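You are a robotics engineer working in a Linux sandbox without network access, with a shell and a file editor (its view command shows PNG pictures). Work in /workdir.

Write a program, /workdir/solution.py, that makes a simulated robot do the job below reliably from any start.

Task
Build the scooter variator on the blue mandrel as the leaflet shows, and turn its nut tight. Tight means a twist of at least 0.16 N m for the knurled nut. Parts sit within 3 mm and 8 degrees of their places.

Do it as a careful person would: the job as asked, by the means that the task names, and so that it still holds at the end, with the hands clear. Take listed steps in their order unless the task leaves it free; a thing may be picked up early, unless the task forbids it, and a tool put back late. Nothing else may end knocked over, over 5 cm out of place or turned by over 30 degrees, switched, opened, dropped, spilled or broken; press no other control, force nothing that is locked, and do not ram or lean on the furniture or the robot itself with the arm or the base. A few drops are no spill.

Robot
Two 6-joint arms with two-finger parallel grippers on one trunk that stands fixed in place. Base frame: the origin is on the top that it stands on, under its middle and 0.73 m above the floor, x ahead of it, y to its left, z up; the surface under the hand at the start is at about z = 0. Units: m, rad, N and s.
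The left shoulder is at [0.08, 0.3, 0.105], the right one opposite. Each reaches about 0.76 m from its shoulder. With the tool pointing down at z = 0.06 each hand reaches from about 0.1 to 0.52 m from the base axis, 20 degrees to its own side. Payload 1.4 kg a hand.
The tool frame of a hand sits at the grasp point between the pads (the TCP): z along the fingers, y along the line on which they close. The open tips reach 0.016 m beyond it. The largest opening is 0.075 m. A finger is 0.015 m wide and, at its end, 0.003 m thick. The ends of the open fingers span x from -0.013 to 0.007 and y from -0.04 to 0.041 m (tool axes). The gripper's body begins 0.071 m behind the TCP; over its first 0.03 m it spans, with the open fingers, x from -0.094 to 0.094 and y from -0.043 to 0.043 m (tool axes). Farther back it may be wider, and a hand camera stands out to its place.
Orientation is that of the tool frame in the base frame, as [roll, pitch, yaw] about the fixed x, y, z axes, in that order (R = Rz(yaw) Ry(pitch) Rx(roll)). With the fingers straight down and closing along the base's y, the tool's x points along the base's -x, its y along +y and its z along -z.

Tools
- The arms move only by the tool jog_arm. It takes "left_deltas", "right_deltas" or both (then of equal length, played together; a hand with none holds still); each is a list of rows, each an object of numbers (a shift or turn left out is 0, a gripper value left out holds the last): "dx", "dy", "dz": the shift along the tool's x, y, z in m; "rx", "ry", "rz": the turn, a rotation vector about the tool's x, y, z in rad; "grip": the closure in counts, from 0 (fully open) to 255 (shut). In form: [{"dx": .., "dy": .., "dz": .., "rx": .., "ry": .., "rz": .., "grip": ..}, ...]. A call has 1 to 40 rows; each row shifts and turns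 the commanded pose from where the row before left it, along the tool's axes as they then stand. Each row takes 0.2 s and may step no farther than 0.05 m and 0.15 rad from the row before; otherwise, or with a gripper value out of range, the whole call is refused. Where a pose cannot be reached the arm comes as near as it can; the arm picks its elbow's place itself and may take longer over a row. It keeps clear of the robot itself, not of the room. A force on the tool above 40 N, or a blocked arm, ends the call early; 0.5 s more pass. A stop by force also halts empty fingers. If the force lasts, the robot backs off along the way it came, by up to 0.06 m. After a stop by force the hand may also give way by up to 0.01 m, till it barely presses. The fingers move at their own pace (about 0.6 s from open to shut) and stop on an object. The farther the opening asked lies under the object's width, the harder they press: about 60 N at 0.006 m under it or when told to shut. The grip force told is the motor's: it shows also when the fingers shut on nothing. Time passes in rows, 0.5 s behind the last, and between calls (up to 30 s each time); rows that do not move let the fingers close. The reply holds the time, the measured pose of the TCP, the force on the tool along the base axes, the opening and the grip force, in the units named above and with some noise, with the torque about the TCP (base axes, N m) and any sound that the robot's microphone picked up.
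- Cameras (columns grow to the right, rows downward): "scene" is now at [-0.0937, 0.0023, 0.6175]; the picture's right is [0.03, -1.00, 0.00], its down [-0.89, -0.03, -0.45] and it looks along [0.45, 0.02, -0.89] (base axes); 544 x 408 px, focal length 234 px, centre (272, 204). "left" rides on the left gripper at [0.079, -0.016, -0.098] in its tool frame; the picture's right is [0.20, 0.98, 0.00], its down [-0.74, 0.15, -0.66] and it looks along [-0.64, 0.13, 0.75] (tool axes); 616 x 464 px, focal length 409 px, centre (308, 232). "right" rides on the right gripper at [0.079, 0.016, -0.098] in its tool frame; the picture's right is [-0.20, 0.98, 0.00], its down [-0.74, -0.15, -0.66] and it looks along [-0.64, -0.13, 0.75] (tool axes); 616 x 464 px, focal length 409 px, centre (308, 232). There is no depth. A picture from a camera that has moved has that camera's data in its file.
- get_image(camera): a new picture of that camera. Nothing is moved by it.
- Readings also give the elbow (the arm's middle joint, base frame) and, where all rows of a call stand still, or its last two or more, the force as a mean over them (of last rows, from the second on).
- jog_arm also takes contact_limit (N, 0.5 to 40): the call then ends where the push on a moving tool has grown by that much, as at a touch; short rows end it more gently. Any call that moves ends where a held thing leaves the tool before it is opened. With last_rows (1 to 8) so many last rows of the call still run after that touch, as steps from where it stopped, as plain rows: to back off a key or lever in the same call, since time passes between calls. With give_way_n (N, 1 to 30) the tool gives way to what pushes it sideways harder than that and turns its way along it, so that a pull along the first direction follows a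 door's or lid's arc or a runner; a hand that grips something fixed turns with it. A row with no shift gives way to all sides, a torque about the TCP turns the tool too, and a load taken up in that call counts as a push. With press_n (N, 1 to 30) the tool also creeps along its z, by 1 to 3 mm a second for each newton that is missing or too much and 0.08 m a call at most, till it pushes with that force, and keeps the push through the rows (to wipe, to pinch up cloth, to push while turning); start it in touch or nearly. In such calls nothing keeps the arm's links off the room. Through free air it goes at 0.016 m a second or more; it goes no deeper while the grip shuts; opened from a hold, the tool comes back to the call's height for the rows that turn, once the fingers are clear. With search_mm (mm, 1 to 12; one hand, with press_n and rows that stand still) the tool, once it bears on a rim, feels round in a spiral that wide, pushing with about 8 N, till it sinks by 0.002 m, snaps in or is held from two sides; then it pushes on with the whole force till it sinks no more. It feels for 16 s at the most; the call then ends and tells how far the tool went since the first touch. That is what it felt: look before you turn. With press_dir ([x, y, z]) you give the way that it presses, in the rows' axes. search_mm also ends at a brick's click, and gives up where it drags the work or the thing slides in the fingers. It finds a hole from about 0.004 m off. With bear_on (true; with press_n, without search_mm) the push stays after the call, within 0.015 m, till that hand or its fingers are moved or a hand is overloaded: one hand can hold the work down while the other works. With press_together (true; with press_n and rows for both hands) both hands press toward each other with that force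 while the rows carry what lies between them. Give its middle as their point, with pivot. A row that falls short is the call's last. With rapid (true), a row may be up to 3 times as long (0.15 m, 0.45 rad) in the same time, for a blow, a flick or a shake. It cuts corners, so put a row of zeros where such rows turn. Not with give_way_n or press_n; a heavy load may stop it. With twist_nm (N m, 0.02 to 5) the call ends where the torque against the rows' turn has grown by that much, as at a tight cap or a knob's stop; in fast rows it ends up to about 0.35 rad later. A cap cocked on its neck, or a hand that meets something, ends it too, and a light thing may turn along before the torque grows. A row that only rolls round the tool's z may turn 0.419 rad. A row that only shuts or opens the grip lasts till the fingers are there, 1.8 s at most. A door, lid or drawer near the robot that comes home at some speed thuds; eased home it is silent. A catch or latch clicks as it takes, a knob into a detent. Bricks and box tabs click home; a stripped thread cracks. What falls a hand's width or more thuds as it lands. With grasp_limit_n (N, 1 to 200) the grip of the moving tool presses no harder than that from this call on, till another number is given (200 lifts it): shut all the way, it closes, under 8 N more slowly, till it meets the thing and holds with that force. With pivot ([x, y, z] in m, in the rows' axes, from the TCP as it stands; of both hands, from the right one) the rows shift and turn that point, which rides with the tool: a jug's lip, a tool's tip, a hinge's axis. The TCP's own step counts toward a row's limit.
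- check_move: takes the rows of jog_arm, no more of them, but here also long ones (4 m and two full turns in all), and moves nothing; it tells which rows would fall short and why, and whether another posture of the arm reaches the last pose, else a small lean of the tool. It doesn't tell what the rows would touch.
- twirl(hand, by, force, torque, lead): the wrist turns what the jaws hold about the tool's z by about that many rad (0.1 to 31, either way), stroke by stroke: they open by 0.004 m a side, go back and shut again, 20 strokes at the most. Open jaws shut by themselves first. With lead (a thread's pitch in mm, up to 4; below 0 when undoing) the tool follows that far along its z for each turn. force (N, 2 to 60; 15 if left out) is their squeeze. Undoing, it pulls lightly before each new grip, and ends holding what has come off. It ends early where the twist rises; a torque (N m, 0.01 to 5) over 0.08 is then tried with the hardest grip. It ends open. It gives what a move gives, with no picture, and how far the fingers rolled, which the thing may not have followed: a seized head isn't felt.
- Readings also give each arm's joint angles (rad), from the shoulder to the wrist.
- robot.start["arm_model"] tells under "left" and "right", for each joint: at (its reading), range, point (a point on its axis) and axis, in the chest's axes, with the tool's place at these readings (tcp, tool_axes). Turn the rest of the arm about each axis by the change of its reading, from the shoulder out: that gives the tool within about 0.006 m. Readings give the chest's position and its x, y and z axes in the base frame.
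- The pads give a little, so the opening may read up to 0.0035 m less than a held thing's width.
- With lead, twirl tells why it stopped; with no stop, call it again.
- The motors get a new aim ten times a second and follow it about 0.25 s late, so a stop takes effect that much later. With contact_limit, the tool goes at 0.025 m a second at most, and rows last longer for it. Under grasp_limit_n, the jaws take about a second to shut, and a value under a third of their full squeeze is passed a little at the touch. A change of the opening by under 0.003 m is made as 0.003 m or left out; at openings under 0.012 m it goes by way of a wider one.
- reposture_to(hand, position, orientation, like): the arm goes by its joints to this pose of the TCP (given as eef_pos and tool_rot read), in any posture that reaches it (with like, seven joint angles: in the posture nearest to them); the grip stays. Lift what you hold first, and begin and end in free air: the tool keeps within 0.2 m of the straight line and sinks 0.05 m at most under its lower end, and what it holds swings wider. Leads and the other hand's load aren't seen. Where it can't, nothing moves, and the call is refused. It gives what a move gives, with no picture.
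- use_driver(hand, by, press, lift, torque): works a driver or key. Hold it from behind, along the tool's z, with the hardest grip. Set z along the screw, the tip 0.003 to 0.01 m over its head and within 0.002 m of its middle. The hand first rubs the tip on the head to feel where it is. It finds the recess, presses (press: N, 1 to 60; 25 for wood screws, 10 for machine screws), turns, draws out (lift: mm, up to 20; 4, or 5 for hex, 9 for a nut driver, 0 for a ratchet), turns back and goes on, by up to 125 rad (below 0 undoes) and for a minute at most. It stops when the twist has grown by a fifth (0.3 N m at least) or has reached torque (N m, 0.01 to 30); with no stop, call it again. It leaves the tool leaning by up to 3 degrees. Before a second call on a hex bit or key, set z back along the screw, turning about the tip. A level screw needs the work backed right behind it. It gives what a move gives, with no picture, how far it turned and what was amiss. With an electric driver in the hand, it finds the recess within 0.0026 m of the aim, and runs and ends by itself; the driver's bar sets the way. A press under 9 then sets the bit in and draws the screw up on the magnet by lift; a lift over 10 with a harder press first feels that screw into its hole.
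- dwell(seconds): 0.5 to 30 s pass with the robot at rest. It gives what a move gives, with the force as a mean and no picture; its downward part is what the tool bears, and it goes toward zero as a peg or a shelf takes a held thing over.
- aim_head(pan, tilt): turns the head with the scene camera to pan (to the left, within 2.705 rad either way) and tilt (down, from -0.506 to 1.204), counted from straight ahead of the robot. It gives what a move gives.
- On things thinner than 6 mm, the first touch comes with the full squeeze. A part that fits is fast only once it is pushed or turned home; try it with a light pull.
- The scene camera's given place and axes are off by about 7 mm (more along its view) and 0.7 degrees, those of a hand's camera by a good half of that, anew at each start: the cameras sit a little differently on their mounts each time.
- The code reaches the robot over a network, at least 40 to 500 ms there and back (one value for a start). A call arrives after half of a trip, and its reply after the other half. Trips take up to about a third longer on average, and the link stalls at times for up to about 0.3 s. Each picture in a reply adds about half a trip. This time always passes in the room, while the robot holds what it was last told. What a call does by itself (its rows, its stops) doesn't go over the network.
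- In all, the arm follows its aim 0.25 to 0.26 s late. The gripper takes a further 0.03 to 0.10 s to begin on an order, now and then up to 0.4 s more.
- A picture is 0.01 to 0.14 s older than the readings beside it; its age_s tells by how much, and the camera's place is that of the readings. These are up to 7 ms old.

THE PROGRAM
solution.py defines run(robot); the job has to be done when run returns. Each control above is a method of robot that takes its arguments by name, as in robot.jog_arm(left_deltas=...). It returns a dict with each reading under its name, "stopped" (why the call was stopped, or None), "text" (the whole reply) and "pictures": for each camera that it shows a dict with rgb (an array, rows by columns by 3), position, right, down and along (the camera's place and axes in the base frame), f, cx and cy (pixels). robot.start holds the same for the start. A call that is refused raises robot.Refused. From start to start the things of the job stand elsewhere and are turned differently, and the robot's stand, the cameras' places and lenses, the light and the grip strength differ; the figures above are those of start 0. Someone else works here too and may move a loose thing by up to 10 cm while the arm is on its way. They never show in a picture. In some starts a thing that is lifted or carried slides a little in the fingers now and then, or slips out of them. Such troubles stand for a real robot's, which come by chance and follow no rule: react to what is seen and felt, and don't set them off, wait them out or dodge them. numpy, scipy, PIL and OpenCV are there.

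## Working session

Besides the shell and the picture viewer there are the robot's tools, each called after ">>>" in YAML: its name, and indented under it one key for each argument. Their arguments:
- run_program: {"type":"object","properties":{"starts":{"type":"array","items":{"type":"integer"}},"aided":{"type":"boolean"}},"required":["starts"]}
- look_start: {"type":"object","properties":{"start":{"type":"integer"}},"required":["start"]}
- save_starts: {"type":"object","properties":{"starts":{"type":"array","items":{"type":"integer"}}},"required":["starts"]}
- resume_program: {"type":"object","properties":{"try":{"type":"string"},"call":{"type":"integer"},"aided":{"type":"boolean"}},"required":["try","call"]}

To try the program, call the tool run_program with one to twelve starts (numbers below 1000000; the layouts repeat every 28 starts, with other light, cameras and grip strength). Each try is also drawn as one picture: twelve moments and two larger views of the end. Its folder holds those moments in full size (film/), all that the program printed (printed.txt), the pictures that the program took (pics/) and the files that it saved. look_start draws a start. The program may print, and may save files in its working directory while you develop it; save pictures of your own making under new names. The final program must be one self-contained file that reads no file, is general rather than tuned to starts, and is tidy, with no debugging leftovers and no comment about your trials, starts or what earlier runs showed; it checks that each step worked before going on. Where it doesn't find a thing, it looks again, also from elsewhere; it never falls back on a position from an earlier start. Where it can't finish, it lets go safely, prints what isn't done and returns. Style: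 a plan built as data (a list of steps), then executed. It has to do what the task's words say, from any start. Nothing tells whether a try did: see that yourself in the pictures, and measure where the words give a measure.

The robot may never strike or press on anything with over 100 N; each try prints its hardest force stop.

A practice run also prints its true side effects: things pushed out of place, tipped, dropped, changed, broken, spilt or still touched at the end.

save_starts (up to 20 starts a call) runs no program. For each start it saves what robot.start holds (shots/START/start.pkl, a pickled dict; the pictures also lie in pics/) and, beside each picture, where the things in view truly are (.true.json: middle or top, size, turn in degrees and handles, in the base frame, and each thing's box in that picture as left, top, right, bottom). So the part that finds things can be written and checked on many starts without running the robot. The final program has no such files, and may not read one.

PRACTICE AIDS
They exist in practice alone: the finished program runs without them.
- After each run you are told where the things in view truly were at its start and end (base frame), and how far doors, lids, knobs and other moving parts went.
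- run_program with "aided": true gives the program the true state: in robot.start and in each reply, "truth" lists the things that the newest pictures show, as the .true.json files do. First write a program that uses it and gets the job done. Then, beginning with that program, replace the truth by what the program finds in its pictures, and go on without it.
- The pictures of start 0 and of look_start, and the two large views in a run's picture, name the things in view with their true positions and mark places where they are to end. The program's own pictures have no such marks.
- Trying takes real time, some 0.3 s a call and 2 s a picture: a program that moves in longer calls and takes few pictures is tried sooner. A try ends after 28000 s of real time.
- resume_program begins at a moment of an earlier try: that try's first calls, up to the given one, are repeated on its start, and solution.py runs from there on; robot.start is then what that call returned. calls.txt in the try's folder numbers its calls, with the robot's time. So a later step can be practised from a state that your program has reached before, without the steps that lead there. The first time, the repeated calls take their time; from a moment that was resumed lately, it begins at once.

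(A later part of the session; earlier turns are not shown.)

View /workdir/v/m.png

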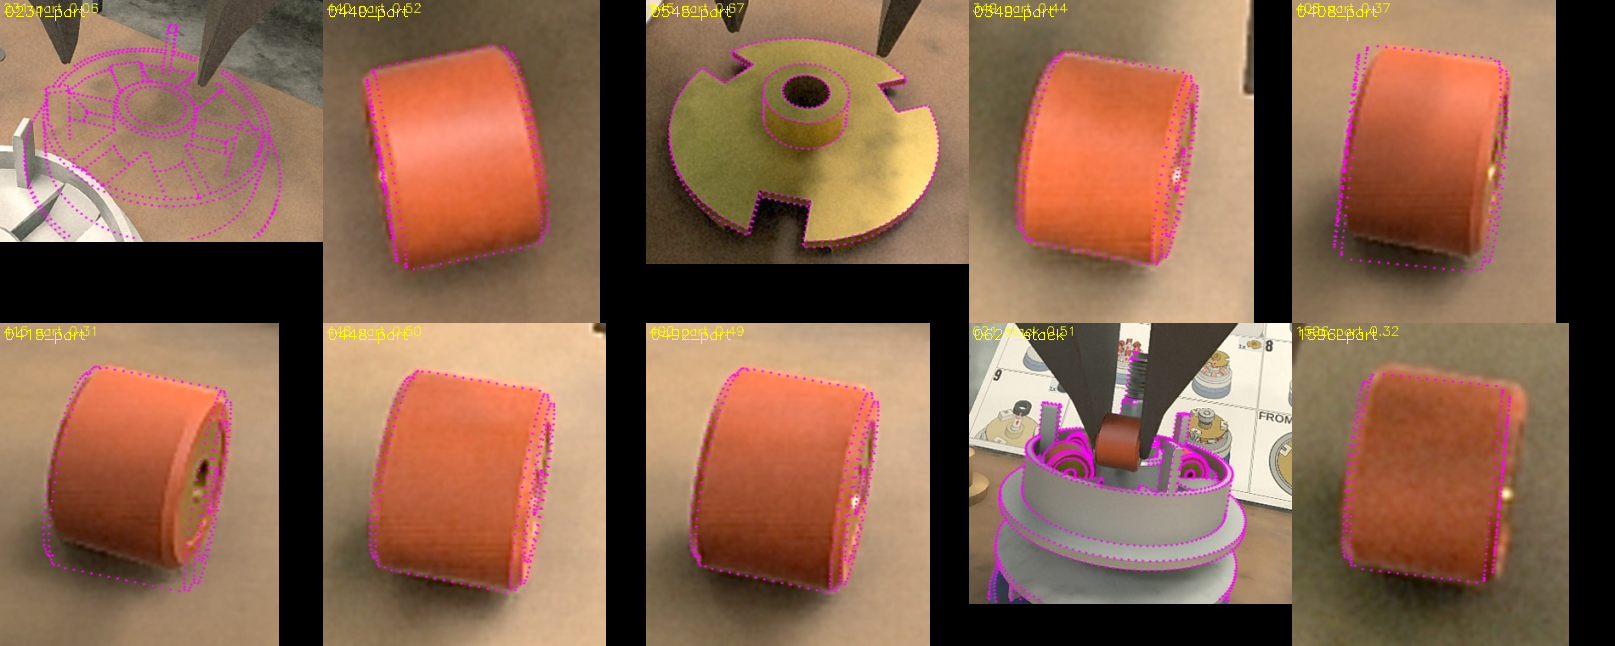

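```bash
cd /workdir; wc -l src/*; cat src/head.py src/a_geom.py src/b_shape.py src/c_kinds.py
```

```text
   139 src/a_geom.py
   132 src/b_shape.py
   135 src/c_kinds.py
   293 src/d_arm.py
   136 src/e_view.py
   112 src/f_calib.py
   102 src/g_fit.py
   190 src/h_bench.py
    19 src/head.py
    73 src/i_survey.py
   108 src/j_plan.py
   259 src/k_job.py
   208 src/l_handle.py
   249 src/m_build.py
    46 src/z_plan.py
  2201 total
"""Builds the scooter variator on its mandrel and turns the nut tight.

The hand cameras first survey the bench; their pictures calibrate the arms, map the obstacles and show the parts.
The steps of PLAN then follow one another. Each is steered and checked by fitting the parts' edges to new pictures.
The left arm builds; the right arm fetches what the left one cannot take.
"""
import itertools
import os  #DEV
os.environ["OPENBLAS_NUM_THREADS"] = "1"  #DEV
from collections import namedtuple

import cv2
import numpy as np
from scipy import ndimage
from scipy.sparse import coo_matrix
from scipy.spatial import ConvexHull, cKDTree
from scipy.spatial.transform import Rotation

cv2.setNumThreads(1)
MM = 1e-3
DEG = np.pi / 180
UP = np.array([0.0, 0.0, 1.0])
DOWN = np.diag([-1.0, 1.0, -1.0])


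class Trouble(Exception):
    """Something did not go as planned; the step may be tried again."""


# ---------------------------------------------------------------- geometry

def rot_x(a):
    c, s = np.cos(a), np.sin(a)
    return np.array([[1, 0, 0], [0, c, -s], [0, s, c]])


def rot_y(a):
    c, s = np.cos(a), np.sin(a)
    return np.array([[c, 0, s], [0, 1, 0], [-s, 0, c]])


def rot_z(a):
    c, s = np.cos(a), np.sin(a)
    return np.array([[c, -s, 0], [s, c, 0], [0, 0, 1]])


def exp(vector):
    return cv2.Rodrigues(np.array(vector, float))[0]


def log(matrix):
    return Rotation.from_matrix(matrix).as_rotvec()


def norm(v):
    return np.linalg.norm(v, axis=-1)


def unit(v):
    return v / (norm(v)[..., None] + 1e-12)


def wrap(angle, period=2 * np.pi):
    return (angle + period / 2) % period - period / 2


def angle_between(a, b):
    return np.arccos(np.clip(unit(a) @ unit(b), -1, 1))


def bearing(v):
    return np.arctan2(v[..., 1], v[..., 0])


def distance_to_line(points, a, b):
    """How near the points come to the line from a to b."""
    share = np.clip((points - a) @ (b - a) / norm(b - a) ** 2, 0, 1)
    return norm(points - a - share[:, None] * (b - a)).min(initial=1.0)


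def ring(radius, count, first=0.0):
    a = first + np.arange(count) * 2 * np.pi / count
    return radius * np.c_[np.cos(a), np.sin(a)]


class Pose:
    """A rigid transform, or an array of them: place p and axes R (as columns)."""

    def __init__(self, p=(0, 0, 0), R=np.eye(3)):
        self.p, self.R = np.array(p, float), np.array(R, float)

    @staticmethod
    def stack(poses):
        return Pose([pose.p for pose in poses], [pose.R for pose in poses])

    def __getitem__(self, index):
        return Pose(self.p[index], self.R[index])

    def __matmul__(self, other):
        return Pose(self.p + (self.R @ other.p[..., None])[..., 0], self.R @ other.R)

    def __call__(self, points):
        return np.asarray(points) @ self.R.T + self.p

    def __sub__(self, other):
        return np.r_[self.p - other.p, log(self.R @ other.R.T)]

    def inv(self):
        return Pose(-self.p @ self.R, self.R.T)

    def shifted(self, shift):
        return Pose(self.p + shift, self.R)

    def raised(self, height):
        return self.shifted(height * UP)

    def nudged(self, twist):
        return Pose(self.p + twist[:3], exp(twist[3:]) @ self.R)

    def turned(self, angle, about):
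        return Pose(about + rot_z(angle) @ (self.p - about), rot_z(angle) @ self.R)

    @property
    def yaw(self):
        return bearing(self.R[..., 0])


def spin(angle):
    return Pose(R=rot_z(angle))


class Hull:
    """A convex solid round some corners, which are given in mm."""

    def __init__(self, *corners):
        self.corners = np.concatenate(corners) * MM
        self.planes = np.unique(ConvexHull(self.corners).equations.round(6), axis=0)

    def heights(self, points):
        return points @ self.planes[:, :3].T + self.planes[:, 3]

    def distance(self, points):
        return self.heights(points).max(1).min(initial=1.0)

    def hides(self, points, eye, margin):
        at_eye, at_points = self.heights(eye) - margin, self.heights(points) - margin
        crossing = at_eye / (at_eye - at_points + 1e-12)
        enter = np.where(at_points < at_eye, crossing, 0).max(1)
        leave = np.where(at_points < at_eye, 1, np.minimum(crossing, 1)).min(1)
        return enter < leave


def block(x, y, z):
    return np.array(list(itertools.product(x, y, z)), float)


def drum(radius, z, x=0.0, sides=12):
    return np.array([(x + a, b, c) for a, b in ring(radius / np.cos(np.pi / sides), sides) for c in z])
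class Shape:
    """A solid that lies between a lower and an upper height map, with its sharp edges.

    It is built from turned profiles and prisms that are given in mm; it works in m.
    """

    CELL = 0.25

    def __init__(self, reach):
        self.reach = reach
        self.grid = np.arange(-reach, reach + self.CELL, self.CELL, dtype=np.float32)
        self.low = np.full((len(self.grid),) * 2, 1e3, np.float32)
        self.high = -self.low
        self.points, self.tangents = np.zeros((0, 3)), np.zeros((0, 3))
        self.flanks = []
        self.spacing = max(0.9, reach / 25)

    def _fill(self, inside, low, high):
        kernel = np.ones((3, 3))
        self.low = np.minimum(self.low, cv2.dilate(np.float32(np.where(inside, low, 1e3)), kernel))
        self.high = np.maximum(self.high, cv2.erode(np.float32(np.where(inside, high, -1e3)), kernel))

    def _edge(self, points, tangents):
        self.points = np.r_[self.points, points * MM]
        self.tangents = np.r_[self.tangents, unit(tangents) + 0 * points]

    def _line(self, a, b):
        a, b = np.array(a, float), np.array(b, float)
        count = max(1, round(norm(b - a) / self.spacing))
        self._edge(a + (b - a) * ((np.arange(count) + 0.5) / count)[:, None], b - a)

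    def circle(self, radius, z):
        x, y = ring(radius, max(30, round(2 * np.pi * radius / self.spacing))).T
        self._edge(np.c_[x, y, z + 0 * x], np.c_[-y, x, 0 * x])
        return self

    def turned(self, *profile):
        """Adds a solid of revolution; the profile lists (radius, lower z, upper z) from the inside out."""
        radius, low, high = np.array(profile, float).T
        r = np.hypot(self.grid[:, None], self.grid)
        self._fill((r >= radius[0]) & (r <= radius[-1]), np.interp(r, radius, low), np.interp(r, radius, high))
        for z, outward in ((low, -1), (high, 1)):
            steps = np.c_[np.diff(radius), np.diff(z)]
            slope = np.r_[outward * np.pi / 2, bearing(steps), -outward * np.pi / 2]
            moves = np.r_[True, norm(steps) > 0, True]
            for k in np.flatnonzero(moves[:-1]):
                following = slope[k + 1 + np.argmax(moves[k + 1:])]
                if radius[k] > 0 and abs(following - slope[k]) > 0.4:
                    self.circle(radius[k], z[k])
            self.flanks += [(radius[k], z[k], z[k + 1]) for k in range(len(steps))
                            if steps[k, 0] == 0 and outward * steps[k, 1] < 0]
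        self.flanks.append((radius[-1], low[-1], high[-1]))
        return self

    def prism(self, outline, low, high, turns=1, first=0.0):
        """Adds copies round the z axis of an upright prism; its faces may slope (one height per corner)."""
        outline = np.array(outline, float)
        low, high = low + 0 * outline[:, 0], high + 0 * outline[:, 0]
        for turn in range(turns):
            xy = outline @ rot_z(first + 2 * np.pi * turn / turns)[:2, :2].T
            inside = np.zeros(self.low.shape, np.uint8)
            cv2.fillPoly(inside, [np.round((xy[:, ::-1] + self.reach) / self.CELL * 16).astype(np.int32)], 1, shift=4)
            planes = np.linalg.lstsq(np.c_[xy, np.ones(len(xy))], np.c_[low, high], rcond=None)[0].T
            self._fill(inside, *(a * self.grid[:, None] + b * self.grid + c for a, b, c in planes))
            for k in range(len(xy)):
                for z in (low, high):
                    self._line([*xy[k - 1], z[k - 1]], [*xy[k], z[k]])
                if angle_between(xy[k - 1] - xy[k - 2], xy[k] - xy[k - 1]) > 0.5:
                    self._line([*xy[k - 1], low[k - 1]], [*xy[k - 1], high[k - 1]])
        return self

    def done(self):
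        """Derives the solid's size, its middle, a hull round it and points all over its skin."""
        self.radius, self.height = norm(self.points[:, :2]).max(), self.points[:, 2].max()
        self.middle = self.height / 2 * UP
        self.hull = Hull(drum(self.radius / MM, (0, self.height / MM)))
        every = max(6, self.reach // 4)
        z = np.arange(0.5, self.height / MM, every * self.CELL)
        solid = (self.low[::every, ::every, None] < z) & (z < self.high[::every, ::every, None])
        i, j, k = np.nonzero(solid & ~ndimage.binary_erosion(solid))
        self.skin = np.r_[self.points, np.c_[self.grid[i * every], self.grid[j * every], z[k]] * MM]
        return self

    def contains(self, points):
        mm = points / MM
        cell = np.clip(((mm[..., :2] + self.reach) / self.CELL + 0.5).astype(int), 0, len(self.grid) - 1)
        i, j = cell[..., 0], cell[..., 1]
        return (mm[..., 2] > self.low[i, j] + 0.3) & (mm[..., 2] < self.high[i, j] - 0.3)

    def hides(self, points, eye):
        """Tells which points this solid hides from the eye; all in its own frame."""
        hidden = self.hull.hides(points, eye, 0.0)
        points = points[hidden]
        rays = unit(eye - points)
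        size = np.hypot(self.radius, self.height / 2)
        nearest = ((self.middle - points) * rays).sum(1)
        begin = np.maximum(nearest - size, 0.8 * MM)
        along = begin[:, None] + (nearest + size - begin)[:, None] * np.linspace(0, 1, 64) ** 1.5
        hidden[hidden] = self.contains(points[:, None] + along[..., None] * rays[:, None]).any(1)
        return hidden

    def outline(self, eye):
        """The edge points and tangents that are seen from the eye, with the silhouettes of round flanks."""
        points, tangents = [self.points], [self.tangents]
        for radius, a, b in self.flanks:
            if norm(eye[:2]) > 1.3 * radius * MM and abs(b - a) > 2:
                z = np.arange(min(a, b) + 0.7, max(a, b) - 0.3, self.spacing)
                for side in (-1, 1):
                    at = bearing(eye) + side * np.arccos(radius * MM / norm(eye[:2]))
                    points.append(np.c_[radius * np.cos(at) + 0 * z, radius * np.sin(at) + 0 * z, z] * MM)
                    tangents.append(np.tile(UP, (len(z), 1)))
        points, tangents = np.concatenate(points), np.concatenate(tangents)
        seen = ~self.hides(points, eye)
        return points[seen], tangents[seen]


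def box(x0, x1, half_width):
    return [(x0, -half_width), (x1, -half_width), (x1, half_width), (x0, half_width)]


def slotted(x0, x1, half_width, slot_from, half_slot):
    return [(x0, -half_width), (x1, -half_width), (x1, -half_slot), (slot_from, -half_slot),
            (slot_from, half_slot), (x1, half_slot), (x1, half_width), (x0, half_width)]


def notched_disc(radius, notch_from, half_notch):
    outline = []
    for k in range(3):
        arc = np.linspace(np.arcsin(half_notch / radius), 2 * np.pi / 3 - np.arcsin(half_notch / radius), 20)
        corners = [(notch_from, -half_notch), (notch_from, half_notch), *(radius * np.c_[np.cos(arc), np.sin(arc)])]
        outline += list(np.array(corners) @ rot_z(2 * np.pi * k / 3)[:2, :2].T)
    return outline
# ---------------------------------------------------------------- the parts

SHAFT_TOP = 0.13
SIDEWAYS, OVERTURNED = rot_x(90 * DEG), rot_x(180 * DEG)
Grip = namedtuple('Grip', 'tool width cost')


def grips(width, centre, closing, approach, pitches, depths, cost=0.0):
    """Grips across a width (mm) at a centre. They pitch about the closing line; the tips reach a depth past the centre."""
    axes = np.c_[np.cross(closing, approach), closing, approach]
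    return [Grip(Pose(np.multiply(centre, MM), axes @ rot_y(-pitch * DEG)) @ Pose([0, 0, (depth - 15.5) * MM]),
                 width * MM, cost + 0.004 * abs(pitch - pitches[0]) + 0.06 * abs(depth - depths[0]))
            for pitch in pitches for depth in depths]


def from_above(width, height, depths, closing=(0, 1, 0), cost=0.0):
    return grips(width, (0, 0, height), closing, -UP, (20, 10, 0, 30, 40, 50, -10, -20, -30, -40), depths, cost)


def all_round(width, centre, closing, depths, cost):
    """Grips from every side that is square to the closing line."""
    return [grip for pitch in range(0, 360, 15)
            for grip in grips(width, centre, closing, np.roll(closing, 1), (pitch,), depths, cost)]


def fin_grip(pitch):
    """A grip across three fins of the fixed pulley; the fingers' straight edges slant in under its rim."""
    axes = rot_y(-(90 + pitch) * DEG)
    return Grip(Pose([0.0492, 0, 0.009], axes) @ Pose([-0.008, 0, -0.0045]), 0.0445, 0.04 * abs(pitch - 47))


class Kind:
    """A sort of part.

    It looks the same when it is turned by its period about z, and also overturned if it is reversible.
    It is mostly found in one of its usual attitudes, but may fall into a rare one.
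    It lies at one of its heights (mm), and weighs about so many newtons.
    """

    def __init__(self, name, shape, colour, grips=(), period=0, reversible=False, usual=(np.eye(3),), rare=(),
                 heights=(0,), weight=0.2):
        self.name, self.shape, self.colour, self.grips, self.period = name, shape.done(), colour, grips, period * DEG
        self.usual, self.rare, self.heights, self.weight = usual, rare, np.multiply(heights, MM), weight
        self.large = shape.radius > 30 * MM
        self.likenesses = Pose.stack([self.centred(rot_z(angle * DEG) @ flip).shifted(shape.middle)
                                      for angle in np.arange(0, 360, period or 10)
                                      for flip in (np.eye(3), OVERTURNED)[:1 + reversible]])

    def centred(self, R):
        return Pose(-R @ self.shape.middle, R)

    def resting(self, R, xy=(0, 0), height=0.0):
        """The pose in which it lies with these axes on a level support."""
        pose = self.centred(R)
        return pose.shifted([*xy, height - pose(self.shape.points)[:, 2].min()])

    def settled(self, pose):
        """The pose into which it tips on the bench when it is let go."""
        ups = [R[2] @ like for R in self.usual + self.rare for like in self.likenesses.R]
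        up = pose.R @ max(ups, key=lambda up: pose.R[2] @ up)
        return self.resting(exp(unit(np.cross(up, UP)) * angle_between(up, UP)) @ pose.R, pose(self.shape.middle)[:2])

    def stances(self, attitudes, xy, heights):
        step = min(15 * DEG, 3 * MM / self.shape.radius)
        return [self.resting(rot_z(yaw) @ R, xy, height) for R in attitudes for height in heights for yaw in
                np.arange(0, self.period + 1e-6 if abs(R[2, 2]) > 0.5 else 2 * np.pi if self.period else np.pi, step)]


def tube(bore, radius, height, chamfer):
    return Shape(int(radius) + 2).turned((bore, 0, height), (radius - chamfer, 0, height),
                                         (radius, chamfer, height - chamfer))


MANDREL = Kind('mandrel', Shape(57).turned(
    (0, 0, 130), (5.05, 0, 130), (5.05, 0, 127.2), (5.9, 0, 127.2), (5.9, 0, 110), (6.95, 0, 108.3), (6.95, 0, 42.4),
    (15, 0, 42.4), (15, 0, 25), (53, 0, 25), (55, 0, 23)), 'blue')
FIXED_PULLEY = Kind(
    'fixed pulley', Shape(56).turned((7.15, 9, 21), (12, 9, 21), (54, 9, 11.5)).prism(box(26, 52, 1.2), 0, 9, 15), 'grey',
    [fin_grip(pitch) for pitch in (47, 43, 51, 55, 59)], period=24, heights=(25, 0), weight=2.9)
SHIM = Kind('shim', tube(7.4, 12, 4, 0.1), 'gold', from_above(24, 2, (4, 2.5, 1)), reversible=True, heights=(15, 0))
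BOSS = Kind('boss', tube(7.2, 12, 34, 0.8), 'grey', from_above(24, 23, (8,)), reversible=True, rare=(SIDEWAYS,),
            weight=0.7)
SLIDING_PULLEY = Kind(
    'sliding pulley', Shape(56).turned((12.2, 0, 32), (16, 0.8, 32), (17, 1, 31), (17, 1, 12.5), (43, 6.6, 12.5),
                                       (43, 6.6, 30.7), (45.5, 7.2, 30.7), (45.5, 7.2, 12.3), (54, 9, 12.3))
    .prism([(16.2, 0), (40.6, -14.1), (43, 0), (40.6, 14.1)], 12.5, 22, 6)
    .prism(box(32, 42.5, 8.1), 12.5, np.array([12.6, 24, 24, 12.6]), 6, 30 * DEG)
    .prism(box(36, 44, 1.75), 12.5, 47, 3), 'grey',
    [grip for angle in range(0, 120, 10) for grip in from_above(34, 28, (3,), rot_z(angle * DEG)[:, 1])], period=120,
    weight=2.8)
ROLLER = Kind(
    'roller', tube(2.3, 10, 15, 0.8).circle(7, 0).circle(7, 15), 'orange',
    grips(15, (0, 0, 7.5), UP, (1, 0, 0), (0,), (1.5, 0))
    + [grip for pitch in range(0, 180, 10) for grip in grips(20, (0, 0, 7.5), (0, 1, 0), -UP, (pitch,), (4, 2), 0.6)],
    reversible=True, usual=(SIDEWAYS, np.eye(3)), heights=(0, 7))
RAMP_PLATE = Kind(
    'ramp plate', Shape(43).turned((7.1, 0, 18), (13, 0, 18)).prism(notched_disc(41.4, 29.5, 6.8), 5, 7.5).circle(13, 7.5),
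    'gold', [grip for angle in range(0, 120, 10) for grip in from_above(26, 14, (4, 2), rot_z(angle * DEG)[:, 1])], period=120,
    weight=1.0)
SLIDE = Kind(
    'slide', Shape(13).prism(slotted(-6, 6, 9.25, -0.5, 2.1), 8, 17).prism(slotted(-6, 6, 5.8, -0.5, 2.1), 0, 8), 'white',
    [grip for side in (1, -1) for grip in from_above(18.5, 12.5, (2.5, 1), (0, side, 0))
     + all_round(18.5, (0, 0, 12), (0, side, 0), (0,), 0.5) + all_round(12, (0, 0, 10), (side, 0, 0), (2, 0), 1.0)],
    period=360, rare=(OVERTURNED, rot_y(90 * DEG), rot_y(-90 * DEG), SIDEWAYS, SIDEWAYS.T))
SPACER = Kind('spacer', tube(7.5, 13, 10, 0.3), 'grey', from_above(26, 5.5, (4, 2)), reversible=True, rare=(SIDEWAYS,))
NUT = Kind('nut', tube(6, 16, 14, 0.8), 'grey', from_above(32, 8, (5, 3)), reversible=True, rare=(SIDEWAYS,), weight=0.6)

PULLEY_REST = Kind('pulley rest', Shape(33).turned((0, 0, 44), (7, 0, 44), (7, 0, 25), (19, 0, 25), (19, 0, 8), (32, 0, 8)),
                   'wood')
SHIM_REST = Kind('shim rest', Shape(30).prism(box(-22, 22, 18), 0, 3).prism(box(-4.5, 4.5, 18), 3, 15), 'wood', period=180)
RACK = Kind('rack', Shape(82).prism(box(-72, 72, 36), 0, 8).prism(np.add(box(-72, 72, 2), (0, 10)), 8, 10, 2)
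            .prism(np.add(box(-72, 72, 2), (0, 30)), 8, 10, 2), 'wood', period=180)

KIT = {MANDREL: 1, SLIDING_PULLEY: 1, FIXED_PULLEY: 1, RAMP_PLATE: 1, ROLLER: 6, SHIM: 1, NUT: 1, SPACER: 1, BOSS: 1,
       SLIDE: 3}


class Part:
    """A thing on the bench. It may be fitted to the stack, staged for the left arm, caught aloft on the stack, or lost."""

    def __init__(self, kind, pose):
        self.kind, self.pose, self.score = kind, pose, 0.0
        self.fitted = self.staged = self.aloft = self.lost = False

    @property
    def middle(self):
        return self.pose(self.kind.shape.middle)

    def support(self):
        """The height of the usual support that it lies on."""
        lowest = self.pose(self.kind.shape.points)[:, 2].min()
        return self.kind.heights[abs(self.kind.heights - lowest).argmin()]

    def is_usual(self):
        return any(self.pose.R[2] @ (R[2] @ like) > 0.9 for R in self.kind.usual for like in self.kind.likenesses.R)
```

```bash
cd /workdir; cat src/d_arm.py
```

```text
# ---------------------------------------------------------------- the arms

JOINTS_LOW = np.array([-2.583, -1.536, 0.035, -1.536, 0.25, -2.059])
JOINTS_HIGH = np.array([3.019, 2.059, 3.054, 1.536, 2.89, 2.059])
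UPPER_ARM, FOREARM, FOREARM_BEND, WRIST_LINK = 0.264, np.hypot(0.245, 0.06), np.arctan2(0.06, 0.245), 0.074
WRIST_TO_TCP = np.array([0.044, 0.0, 0.1663])
JOINT_PLAY = np.array([0.007, 0.017, 0.018, 0.021, 0.019, 0.014])
USUAL_LAG = np.array([[-8, -26, -23, -23, -15, -12], [6, 17, 15, 21, 16, 13]]) * 1e-3
STIFFNESS = np.array([80, 80, 80, 10, 10, 10])
SAG = np.array([[0, 5, 0, 0, 0, 0], [0, 2.8, 3.2, 0, 0, 0], [0, 1.4, 1.7, 4.5, 0, 0]]) * 1e-3
WIDEST = 0.075

TIPS = np.array([0.0, 0.0, 0.012])
FINGER_TIP = Hull(block((-6.7, 7.1), (0, 2), (15.5,)), block((-28, 7.3), (0, 6.3), (-13.5,)))
FINGER = Hull(block((-28, 7.3), (0, 6.3), (-13.5,)), block((-62, 7.4), (1, 22.5), (-52,)),
              block((-80, 7.4), (2, 25), (-71,)))
HAND = [Hull(block((-94, 8), (-46, 46), (-100, -71))), Hull(drum(35, (-200, -100), -44, 8)),
        Hull(block((-15, 102), (-32, 32), (-125, -92)))]


def sag(q):
    """How far the joints give under the arm's weight."""
    return np.sin(np.cumsum(q[..., 1:4], -1) - [0, FOREARM_BEND, 0]) @ SAG


class Arm:
    """One arm: its kinematics, corrected by the calibration, and moves that make up for the joints' friction."""

    def __init__(self, robot, name):
        self.robot, self.name = robot, name
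        self.side = 1 if name == 'left' else -1
        self.base = np.array([0.06, 0.3 * self.side, 0.0])
        self.offsets, self.shift = np.zeros(6), np.zeros(3)
        self.lag = USUAL_LAG
        self.read(robot.start)
        self.command, self.first_joints, self.carried = self.q, self.q, np.zeros(6)
        self.given_mount = self.nominal(self.q).inv() @ camera_pose(robot.start['pictures'][name])
        self.mount = self.rough_mount = self.given_mount
        self.bench_tint = None
        self.held = self.in_hand = self.width = None
        self.way_out, self.mishaps = [], []

    def links(self, q):
        """The places of the shoulder, the elbow, the forearm's end and the wrist."""
        angles = np.array([q[1], q[1] + q[2] - FOREARM_BEND, q[1] + q[2] + q[3]])
        lengths = np.array([UPPER_ARM, FOREARM, WRIST_LINK])
        r, z = np.cumsum([0.02, *lengths * np.sin(angles)]), np.cumsum([0.105, *lengths * np.cos(angles)])
        return self.base + np.c_[r * np.cos(q[0]), -self.side * r * np.sin(q[0]), z]

    def nominal(self, q):
        R = (rot_z(-self.side * q[0]) @ rot_y(q[1] + q[2] + q[3] - np.pi) @ rot_x(self.side * (q[4] - np.pi / 2))
             @ rot_z(self.side * q[5]) @ DOWN)
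        return Pose(self.links(q)[-1] + R @ WRIST_TO_TCP, R)

    def nominal_joints(self, pose):
        """The joint angles for a pose or an array of poses; NaN where the arm is too short."""
        wrist = pose.p - pose.R @ WRIST_TO_TCP - self.base
        heading = bearing(wrist)
        c, s, axes = np.cos(heading)[..., None], np.sin(heading)[..., None], pose.R @ DOWN
        ahead, aside = c * axes[..., 0, :] + s * axes[..., 1, :], c * axes[..., 1, :] - s * axes[..., 0, :]
        pitch = np.arctan2(ahead[..., 2], axes[..., 2, 2]) + np.pi
        r = norm(wrist[..., :2]) - 0.02 - WRIST_LINK * np.sin(pitch)
        z = wrist[..., 2] - 0.105 - WRIST_LINK * np.cos(pitch)
        cosine = (r * r + z * z - UPPER_ARM ** 2 - FOREARM ** 2) / (2 * UPPER_ARM * FOREARM)
        bend = np.arccos(np.where(abs(cosine) < 0.97, cosine, np.nan))
        shoulder = np.arctan2(r, z) - np.arctan2(FOREARM * np.sin(bend), UPPER_ARM + FOREARM * np.cos(bend))
        elbow = bend + FOREARM_BEND
        return np.stack([-self.side * heading, shoulder, elbow, pitch - shoulder - elbow,
                         np.pi / 2 - self.side * np.arcsin(np.clip(aside[..., 2], -1, 1)),
                         self.side * np.arctan2(aside[..., 0], aside[..., 1])], -1)

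    def pose(self, q=None):
        """Where the tool truly is at these readings."""
        q = self.q if q is None else q
        return self.nominal(q + self.offsets + sag(q)).shifted(self.shift)

    def joints(self, pose):
        q = self.nominal_joints(pose.shifted(-self.shift)) - self.offsets
        return q - sag(q)

    @staticmethod
    def leeway(q):
        """How far the joints are from their limits, less their play; negative where they cannot go."""
        return np.nan_to_num((np.minimum(q - JOINTS_LOW, JOINTS_HIGH - q) - JOINT_PLAY).min(-1), nan=-1.0)

    def read(self, reply):
        self.reading = Pose(reply[self.name + '_eef_pos'],
                            Rotation.from_euler('xyz', reply[self.name + '_tool_rot']).as_matrix())
        self.q, self.gap = self.nominal_joints(self.reading), reply[self.name + '_finger_gap']

    def rows(self, commands):
        """Rows of jog_arm that lead through these joint commands, and the command at the end of each."""
        rows, ends, last = [], [], self.command
        for command in commands:
            for count in itertools.count(1):
                between = np.linspace(last, command, count + 1)
                steps = [self.nominal(a).inv() @ self.nominal(b) - Pose() for a, b in zip(between, between[1:])]
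                if all(norm(step[:3]) < 0.048 and norm(step[3:]) < 0.145 for step in steps):
                    break
            rows += [dict(zip(('dx', 'dy', 'dz', 'rx', 'ry', 'rz'), step.tolist())) for step in steps]
            ends += list(between[1:])
            last = command
        return rows, ends

    def send(self, commands, **options):
        """Plays the commands; a stop that was asked for by an option is told in the reply, any other is a trouble."""
        rows, ends = self.rows(commands)
        for first in range(0, len(rows), 40):
            reply = self.robot.jog_arm(**{self.name + '_deltas': rows[first:first + 40]}, **options)
            self.read(reply)
            self.command = ends[first:first + 40][-1]
            if reply['stopped'] or 'out of reach' in reply['text']:
                self.regain_command(reply)
                if 'amount asked' in (reply['stopped'] or ''):
                    break
                raise Trouble(f"the {self.name} arm stopped: {reply['stopped'] or 'out of reach'}")
        if self.held and not self.is_holding():
            raise Trouble(f'the {self.held.kind.name} has slipped out')
        return reply

    def regain_command(self, reply):
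        """After a call that ended early, makes the commanded pose a known one again."""
        self.command, self.carried = self.q, np.zeros(6)
        if 'commanded pose is now' not in reply['text']:
            try:
                self.read(self.robot.reposture_to(hand=self.name, position=self.reading.p.tolist(),
                                                  orientation=reply[self.name + '_tool_rot']))
            except self.robot.Refused:
                pass

    def is_holding(self):
        return self.width - 5 * MM < self.gap < self.width + 4 * MM

    def burden(self, q):
        """How much farther the soft joints must be told to go to bear the held part."""
        if not self.held:
            return np.zeros(6)
        middle = self.in_hand(self.held.kind.shape.middle)
        rises = np.array([self.nominal(q + step)(middle)[2] for step in 1e-4 * np.eye(6)]) - self.nominal(q)(middle)[2]
        return self.held.kind.weight * rises / 1e-4 / STIFFNESS

    def commands(self, path):
        """Commands that lead each joint by its lag, in the way that it has to go, and these ways."""
        commands, command, ways, last = [], self.command - self.carried, np.zeros(6), self.q
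        for q in path:
            moving = abs(q - last) > 0.0006
            ways, last = np.where(moving, np.sign(q - last), ways), np.where(moving, q, last)
            command = np.where(moving, q + self.lag[(ways > 0).astype(int), range(6)], command)
            commands.append(np.clip(command + self.burden(q), JOINTS_LOW + 0.004, JOINTS_HIGH - 0.004))
        return commands, ways

    def follow(self, path, learn=0.0, rest=2, **options):
        """Moves through these joint readings; a short move through free air may teach the lags."""
        commands, ways = self.commands(path)
        before = self.q, self.command, self.lag.copy()  #DEV
        self.carried = self.burden(path[-1])
        reply = self.send(commands + commands[-1:] * rest, **options)
        joints(sys._getframe(1).f_code.co_name, self, before, path, commands, ways, learn, self.carried)  #DEV
        lag = self.command - self.carried - self.q
        surprise = learn * abs(ways) * np.clip(lag - self.lag[(ways > 0).astype(int), range(6)], -0.012, 0.012)
        self.lag = np.clip(self.lag + np.where([ways < 0, ways > 0], surprise, 0.5 * surprise),
                           USUAL_LAG - 0.018, USUAL_LAG + 0.018)
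        return reply

    def line(self, goal, step):
        """The joint readings along a straight way to the goal."""
        here = self.pose()
        twist = goal - here
        count = int(max(norm(twist[:3]) / step, norm(twist[3:]) / 0.08)) + 1
        path = self.joints(Pose.stack([here.nudged(twist * k / count) for k in range(1, count + 1)]))
        if self.leeway(path).min() < -0.03:
            raise Trouble(f'the {self.name} arm cannot reach')
        return list(path)

    def go_straight(self, goal, step=10 * MM, **options):
        return self.follow(self.line(goal, step), **options)

    def settle(self, goal, within=(1.2 * MM, 1.2 * MM), point=TIPS, tries=6, side=UP, anew=False, learn=0.4):
        """Lands the joints that are off, again and again, till a point of the tool reads as at the goal.

        The joints stick and slip, so each backs off and comes anew, as the tool comes from that side.
        The tolerances are those along the arm and across it.
        """
        q = self.joints(goal)
        if self.leeway(q) < -0.03:
            raise Trouble(f'the {self.name} arm cannot reach')
        descent = np.nan_to_num(q - self.joints(goal.shifted(6 * MM * unit(side))))
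        ways = np.where(abs(descent) > 1e-3, np.sign(descent), 1)
        for attempt in range(tries):
            error = (goal(point) - self.pose()(point)) @ rot_z(-self.side * q[0])
            askew = (abs(q - self.q) > 0.012) | (anew and attempt == 0)
            along, across = abs(error[0]) > within[0] or abs(error[2]) > 1.5 * MM, abs(error[1]) > within[1]
            off = askew | np.array([across, along, along, along, across, across])
            if not off.any():
                break
            back = np.where(off, q - ways * np.maximum(abs(descent), 0.01), self.q)
            self.follow([back, back, np.where(off, q, self.q)], learn)

    def grip(self, gap, **options):
        counts = int(np.clip(round(255 * (1 - gap / WIDEST)), 0, 255))
        self.read(self.robot.jog_arm(**{self.name + '_deltas': [{'grip': counts}]}, **options))

    def picture(self):
        return self.robot.get_image(camera=self.name)['pictures'][self.name]

    def look(self):
        return View(self.picture(), self)

    def clearance(self, q, gap, obstacles, load=None):
        """The room, up to 30 mm, between the obstacle points or the bench and the arm with its load (hull, in hand)."""
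        tool = self.pose(q)
        near = (obstacles - tool.p) @ tool.R
        near = near[(near[:, 2] < (0.14 if load else 0.046)) & (abs(near[:, :2]) < 0.135).all(1)]
        beside = near[(abs(near[:, 1]) < gap / 2 + 0.055) & (near[:, 0] < 0.037) & (near[:, 2] < 0.046)]
        beside[:, 1] = abs(beside[:, 1]) - gap / 2
        behind = near[near[:, 2] < -0.04]
        rooms = [30 * MM]
        for hull, points, allowance, reach in ([(FINGER_TIP, beside, 0, gap / 2), (FINGER, beside, 0.7 * MM, gap / 2)]
                                               + [(hull, behind, 4 * MM, 0) for hull in HAND]):
            lowest = tool.p[2] + min((hull.corners * [1, side, 1] + [0, side * reach, 0]).dot(tool.R[2]).min()
                                     for side in (1, -1))
            rooms.append(min(hull.distance(points), lowest) - allowance)
        if load:
            hull, in_hand = load
            rooms += [hull.distance(in_hand.inv()(near)), (tool @ in_hand)(hull.corners)[:, 2].min()]
        links = self.links(q + self.offsets)[1:] + self.shift
        high = obstacles[obstacles[:, 2] > links[:, 2].min() - 0.07]
        return min(rooms + [min(distance_to_line(high, a, b), b[2]) - 0.04 for a, b in zip(links, links[1:])])

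    def load(self):
        return self.held and (self.held.kind.shape.hull, self.in_hand)

    def sweep(self, a, b, step):
        """Joint readings from a to b, no more than about a step apart at any point of the hand."""
        poses = [self.pose(q) for q in np.linspace(a, b, 5)]
        length = sum(max(norm((y - x)[:3]), 0.27 * norm((y - x)[3:])) for x, y in zip(poses, poses[1:]))
        return list(np.linspace(a, b, int(length / step) + 2)[1:])

    def detours(self, a, b):
        """Lists of joint readings to pass on the way from a to b, the plainest first."""
        def lifted(q, by):
            return np.clip(q - by * np.array([0, 1, -0.25, 0, 0, 0]), JOINTS_LOW + 0.1, JOINTS_HIGH - 0.1)

        yield []
        for by in (0.15, 0.3, 0.5, 0.8):
            yield from ([lifted((a + b) / 2, 1.5 * by)], [lifted(a, by)], [lifted(b, by)],
                        [lifted(a, by), lifted(b, by)])
        chance = np.random.default_rng(0)
        for _ in range(150):
            yield [lifted(q + chance.normal(0, 0.25, 6), chance.uniform(0, 0.9)) for q in (a, b)]

    def travel(self, goal, obstacles, room=18 * MM):
        """Goes to these joint readings on a way that keeps clear of the obstacles."""
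        ends = [(self.pose(q), self.clearance(q, self.gap, obstacles, self.load())) for q in (self.q, goal)]

        def is_clear(q):
            here = self.pose(q)
            need = min(room, *(has - 1.5 * MM + 0.12 * norm(here.p - end.p) for end, has in ends))
            return self.clearance(q, self.gap, obstacles, self.load()) >= need

        for vias in self.detours(self.q, goal):
            legs = list(zip([self.q] + vias, vias + [goal]))
            if all(is_clear(q) for a, b in legs for q in self.sweep(a, b, 15 * MM)):
                path = [q for a, b in legs for q in self.sweep(a, b, 34 * MM) + [b]]
                path[-2] = 0.8 * path[-1] + 0.2 * (path[-3] if len(path) > 2 else self.q)
                rows = self.rows(self.commands(path)[0])[0]
                if 'every row' in self.robot.check_move(**{self.name + '_deltas': rows[:40]})['text']:
                    return self.follow(path, rest=3)
        raise Trouble(f'the {self.name} arm finds no free way')

    def posture(self, heading, radius, height, lean):
        """The joint readings for a tool that leans outward at this place."""
        return self.joints(Pose(self.base + rot_z(heading) @ [radius, 0, height], rot_z(heading) @ rot_y(-lean) @ DOWN))

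    def rise(self):
        """Lifts the hand straight up from where it starts."""
        out = self.pose().p - self.base
        self.go_straight(self.pose(self.posture(bearing(out), norm(out[:2]), 0.24, 35 * DEG)), 20 * MM)

    def park(self, obstacles):
        q = self.posture(self.side * 50 * DEG, 0.27, 0.3, 40 * DEG)
        if abs(q - self.q).max() > 0.1:
            self.travel(q, obstacles)

    def viewpoint(self, target, distance, heading, tilt, roll):
        """The joint readings at which the camera sees the target past the fingers, along a ray tilted from plumb."""
        ray = unit(self.mount.R @ [0, -0.27, 1])
        across = unit(np.cross(ray, [1, 0, 0]))
        in_tool = np.c_[np.cross(across, ray), across, ray]
        ahead = bearing(target - self.base)
        in_room = rot_z(ahead + heading) @ rot_y(-tilt) @ rot_z(roll - heading) @ DOWN
        R = in_room @ in_tool.T
        return self.joints(Pose(target - distance * in_room[:, 2] - R @ self.mount.p, R))
```

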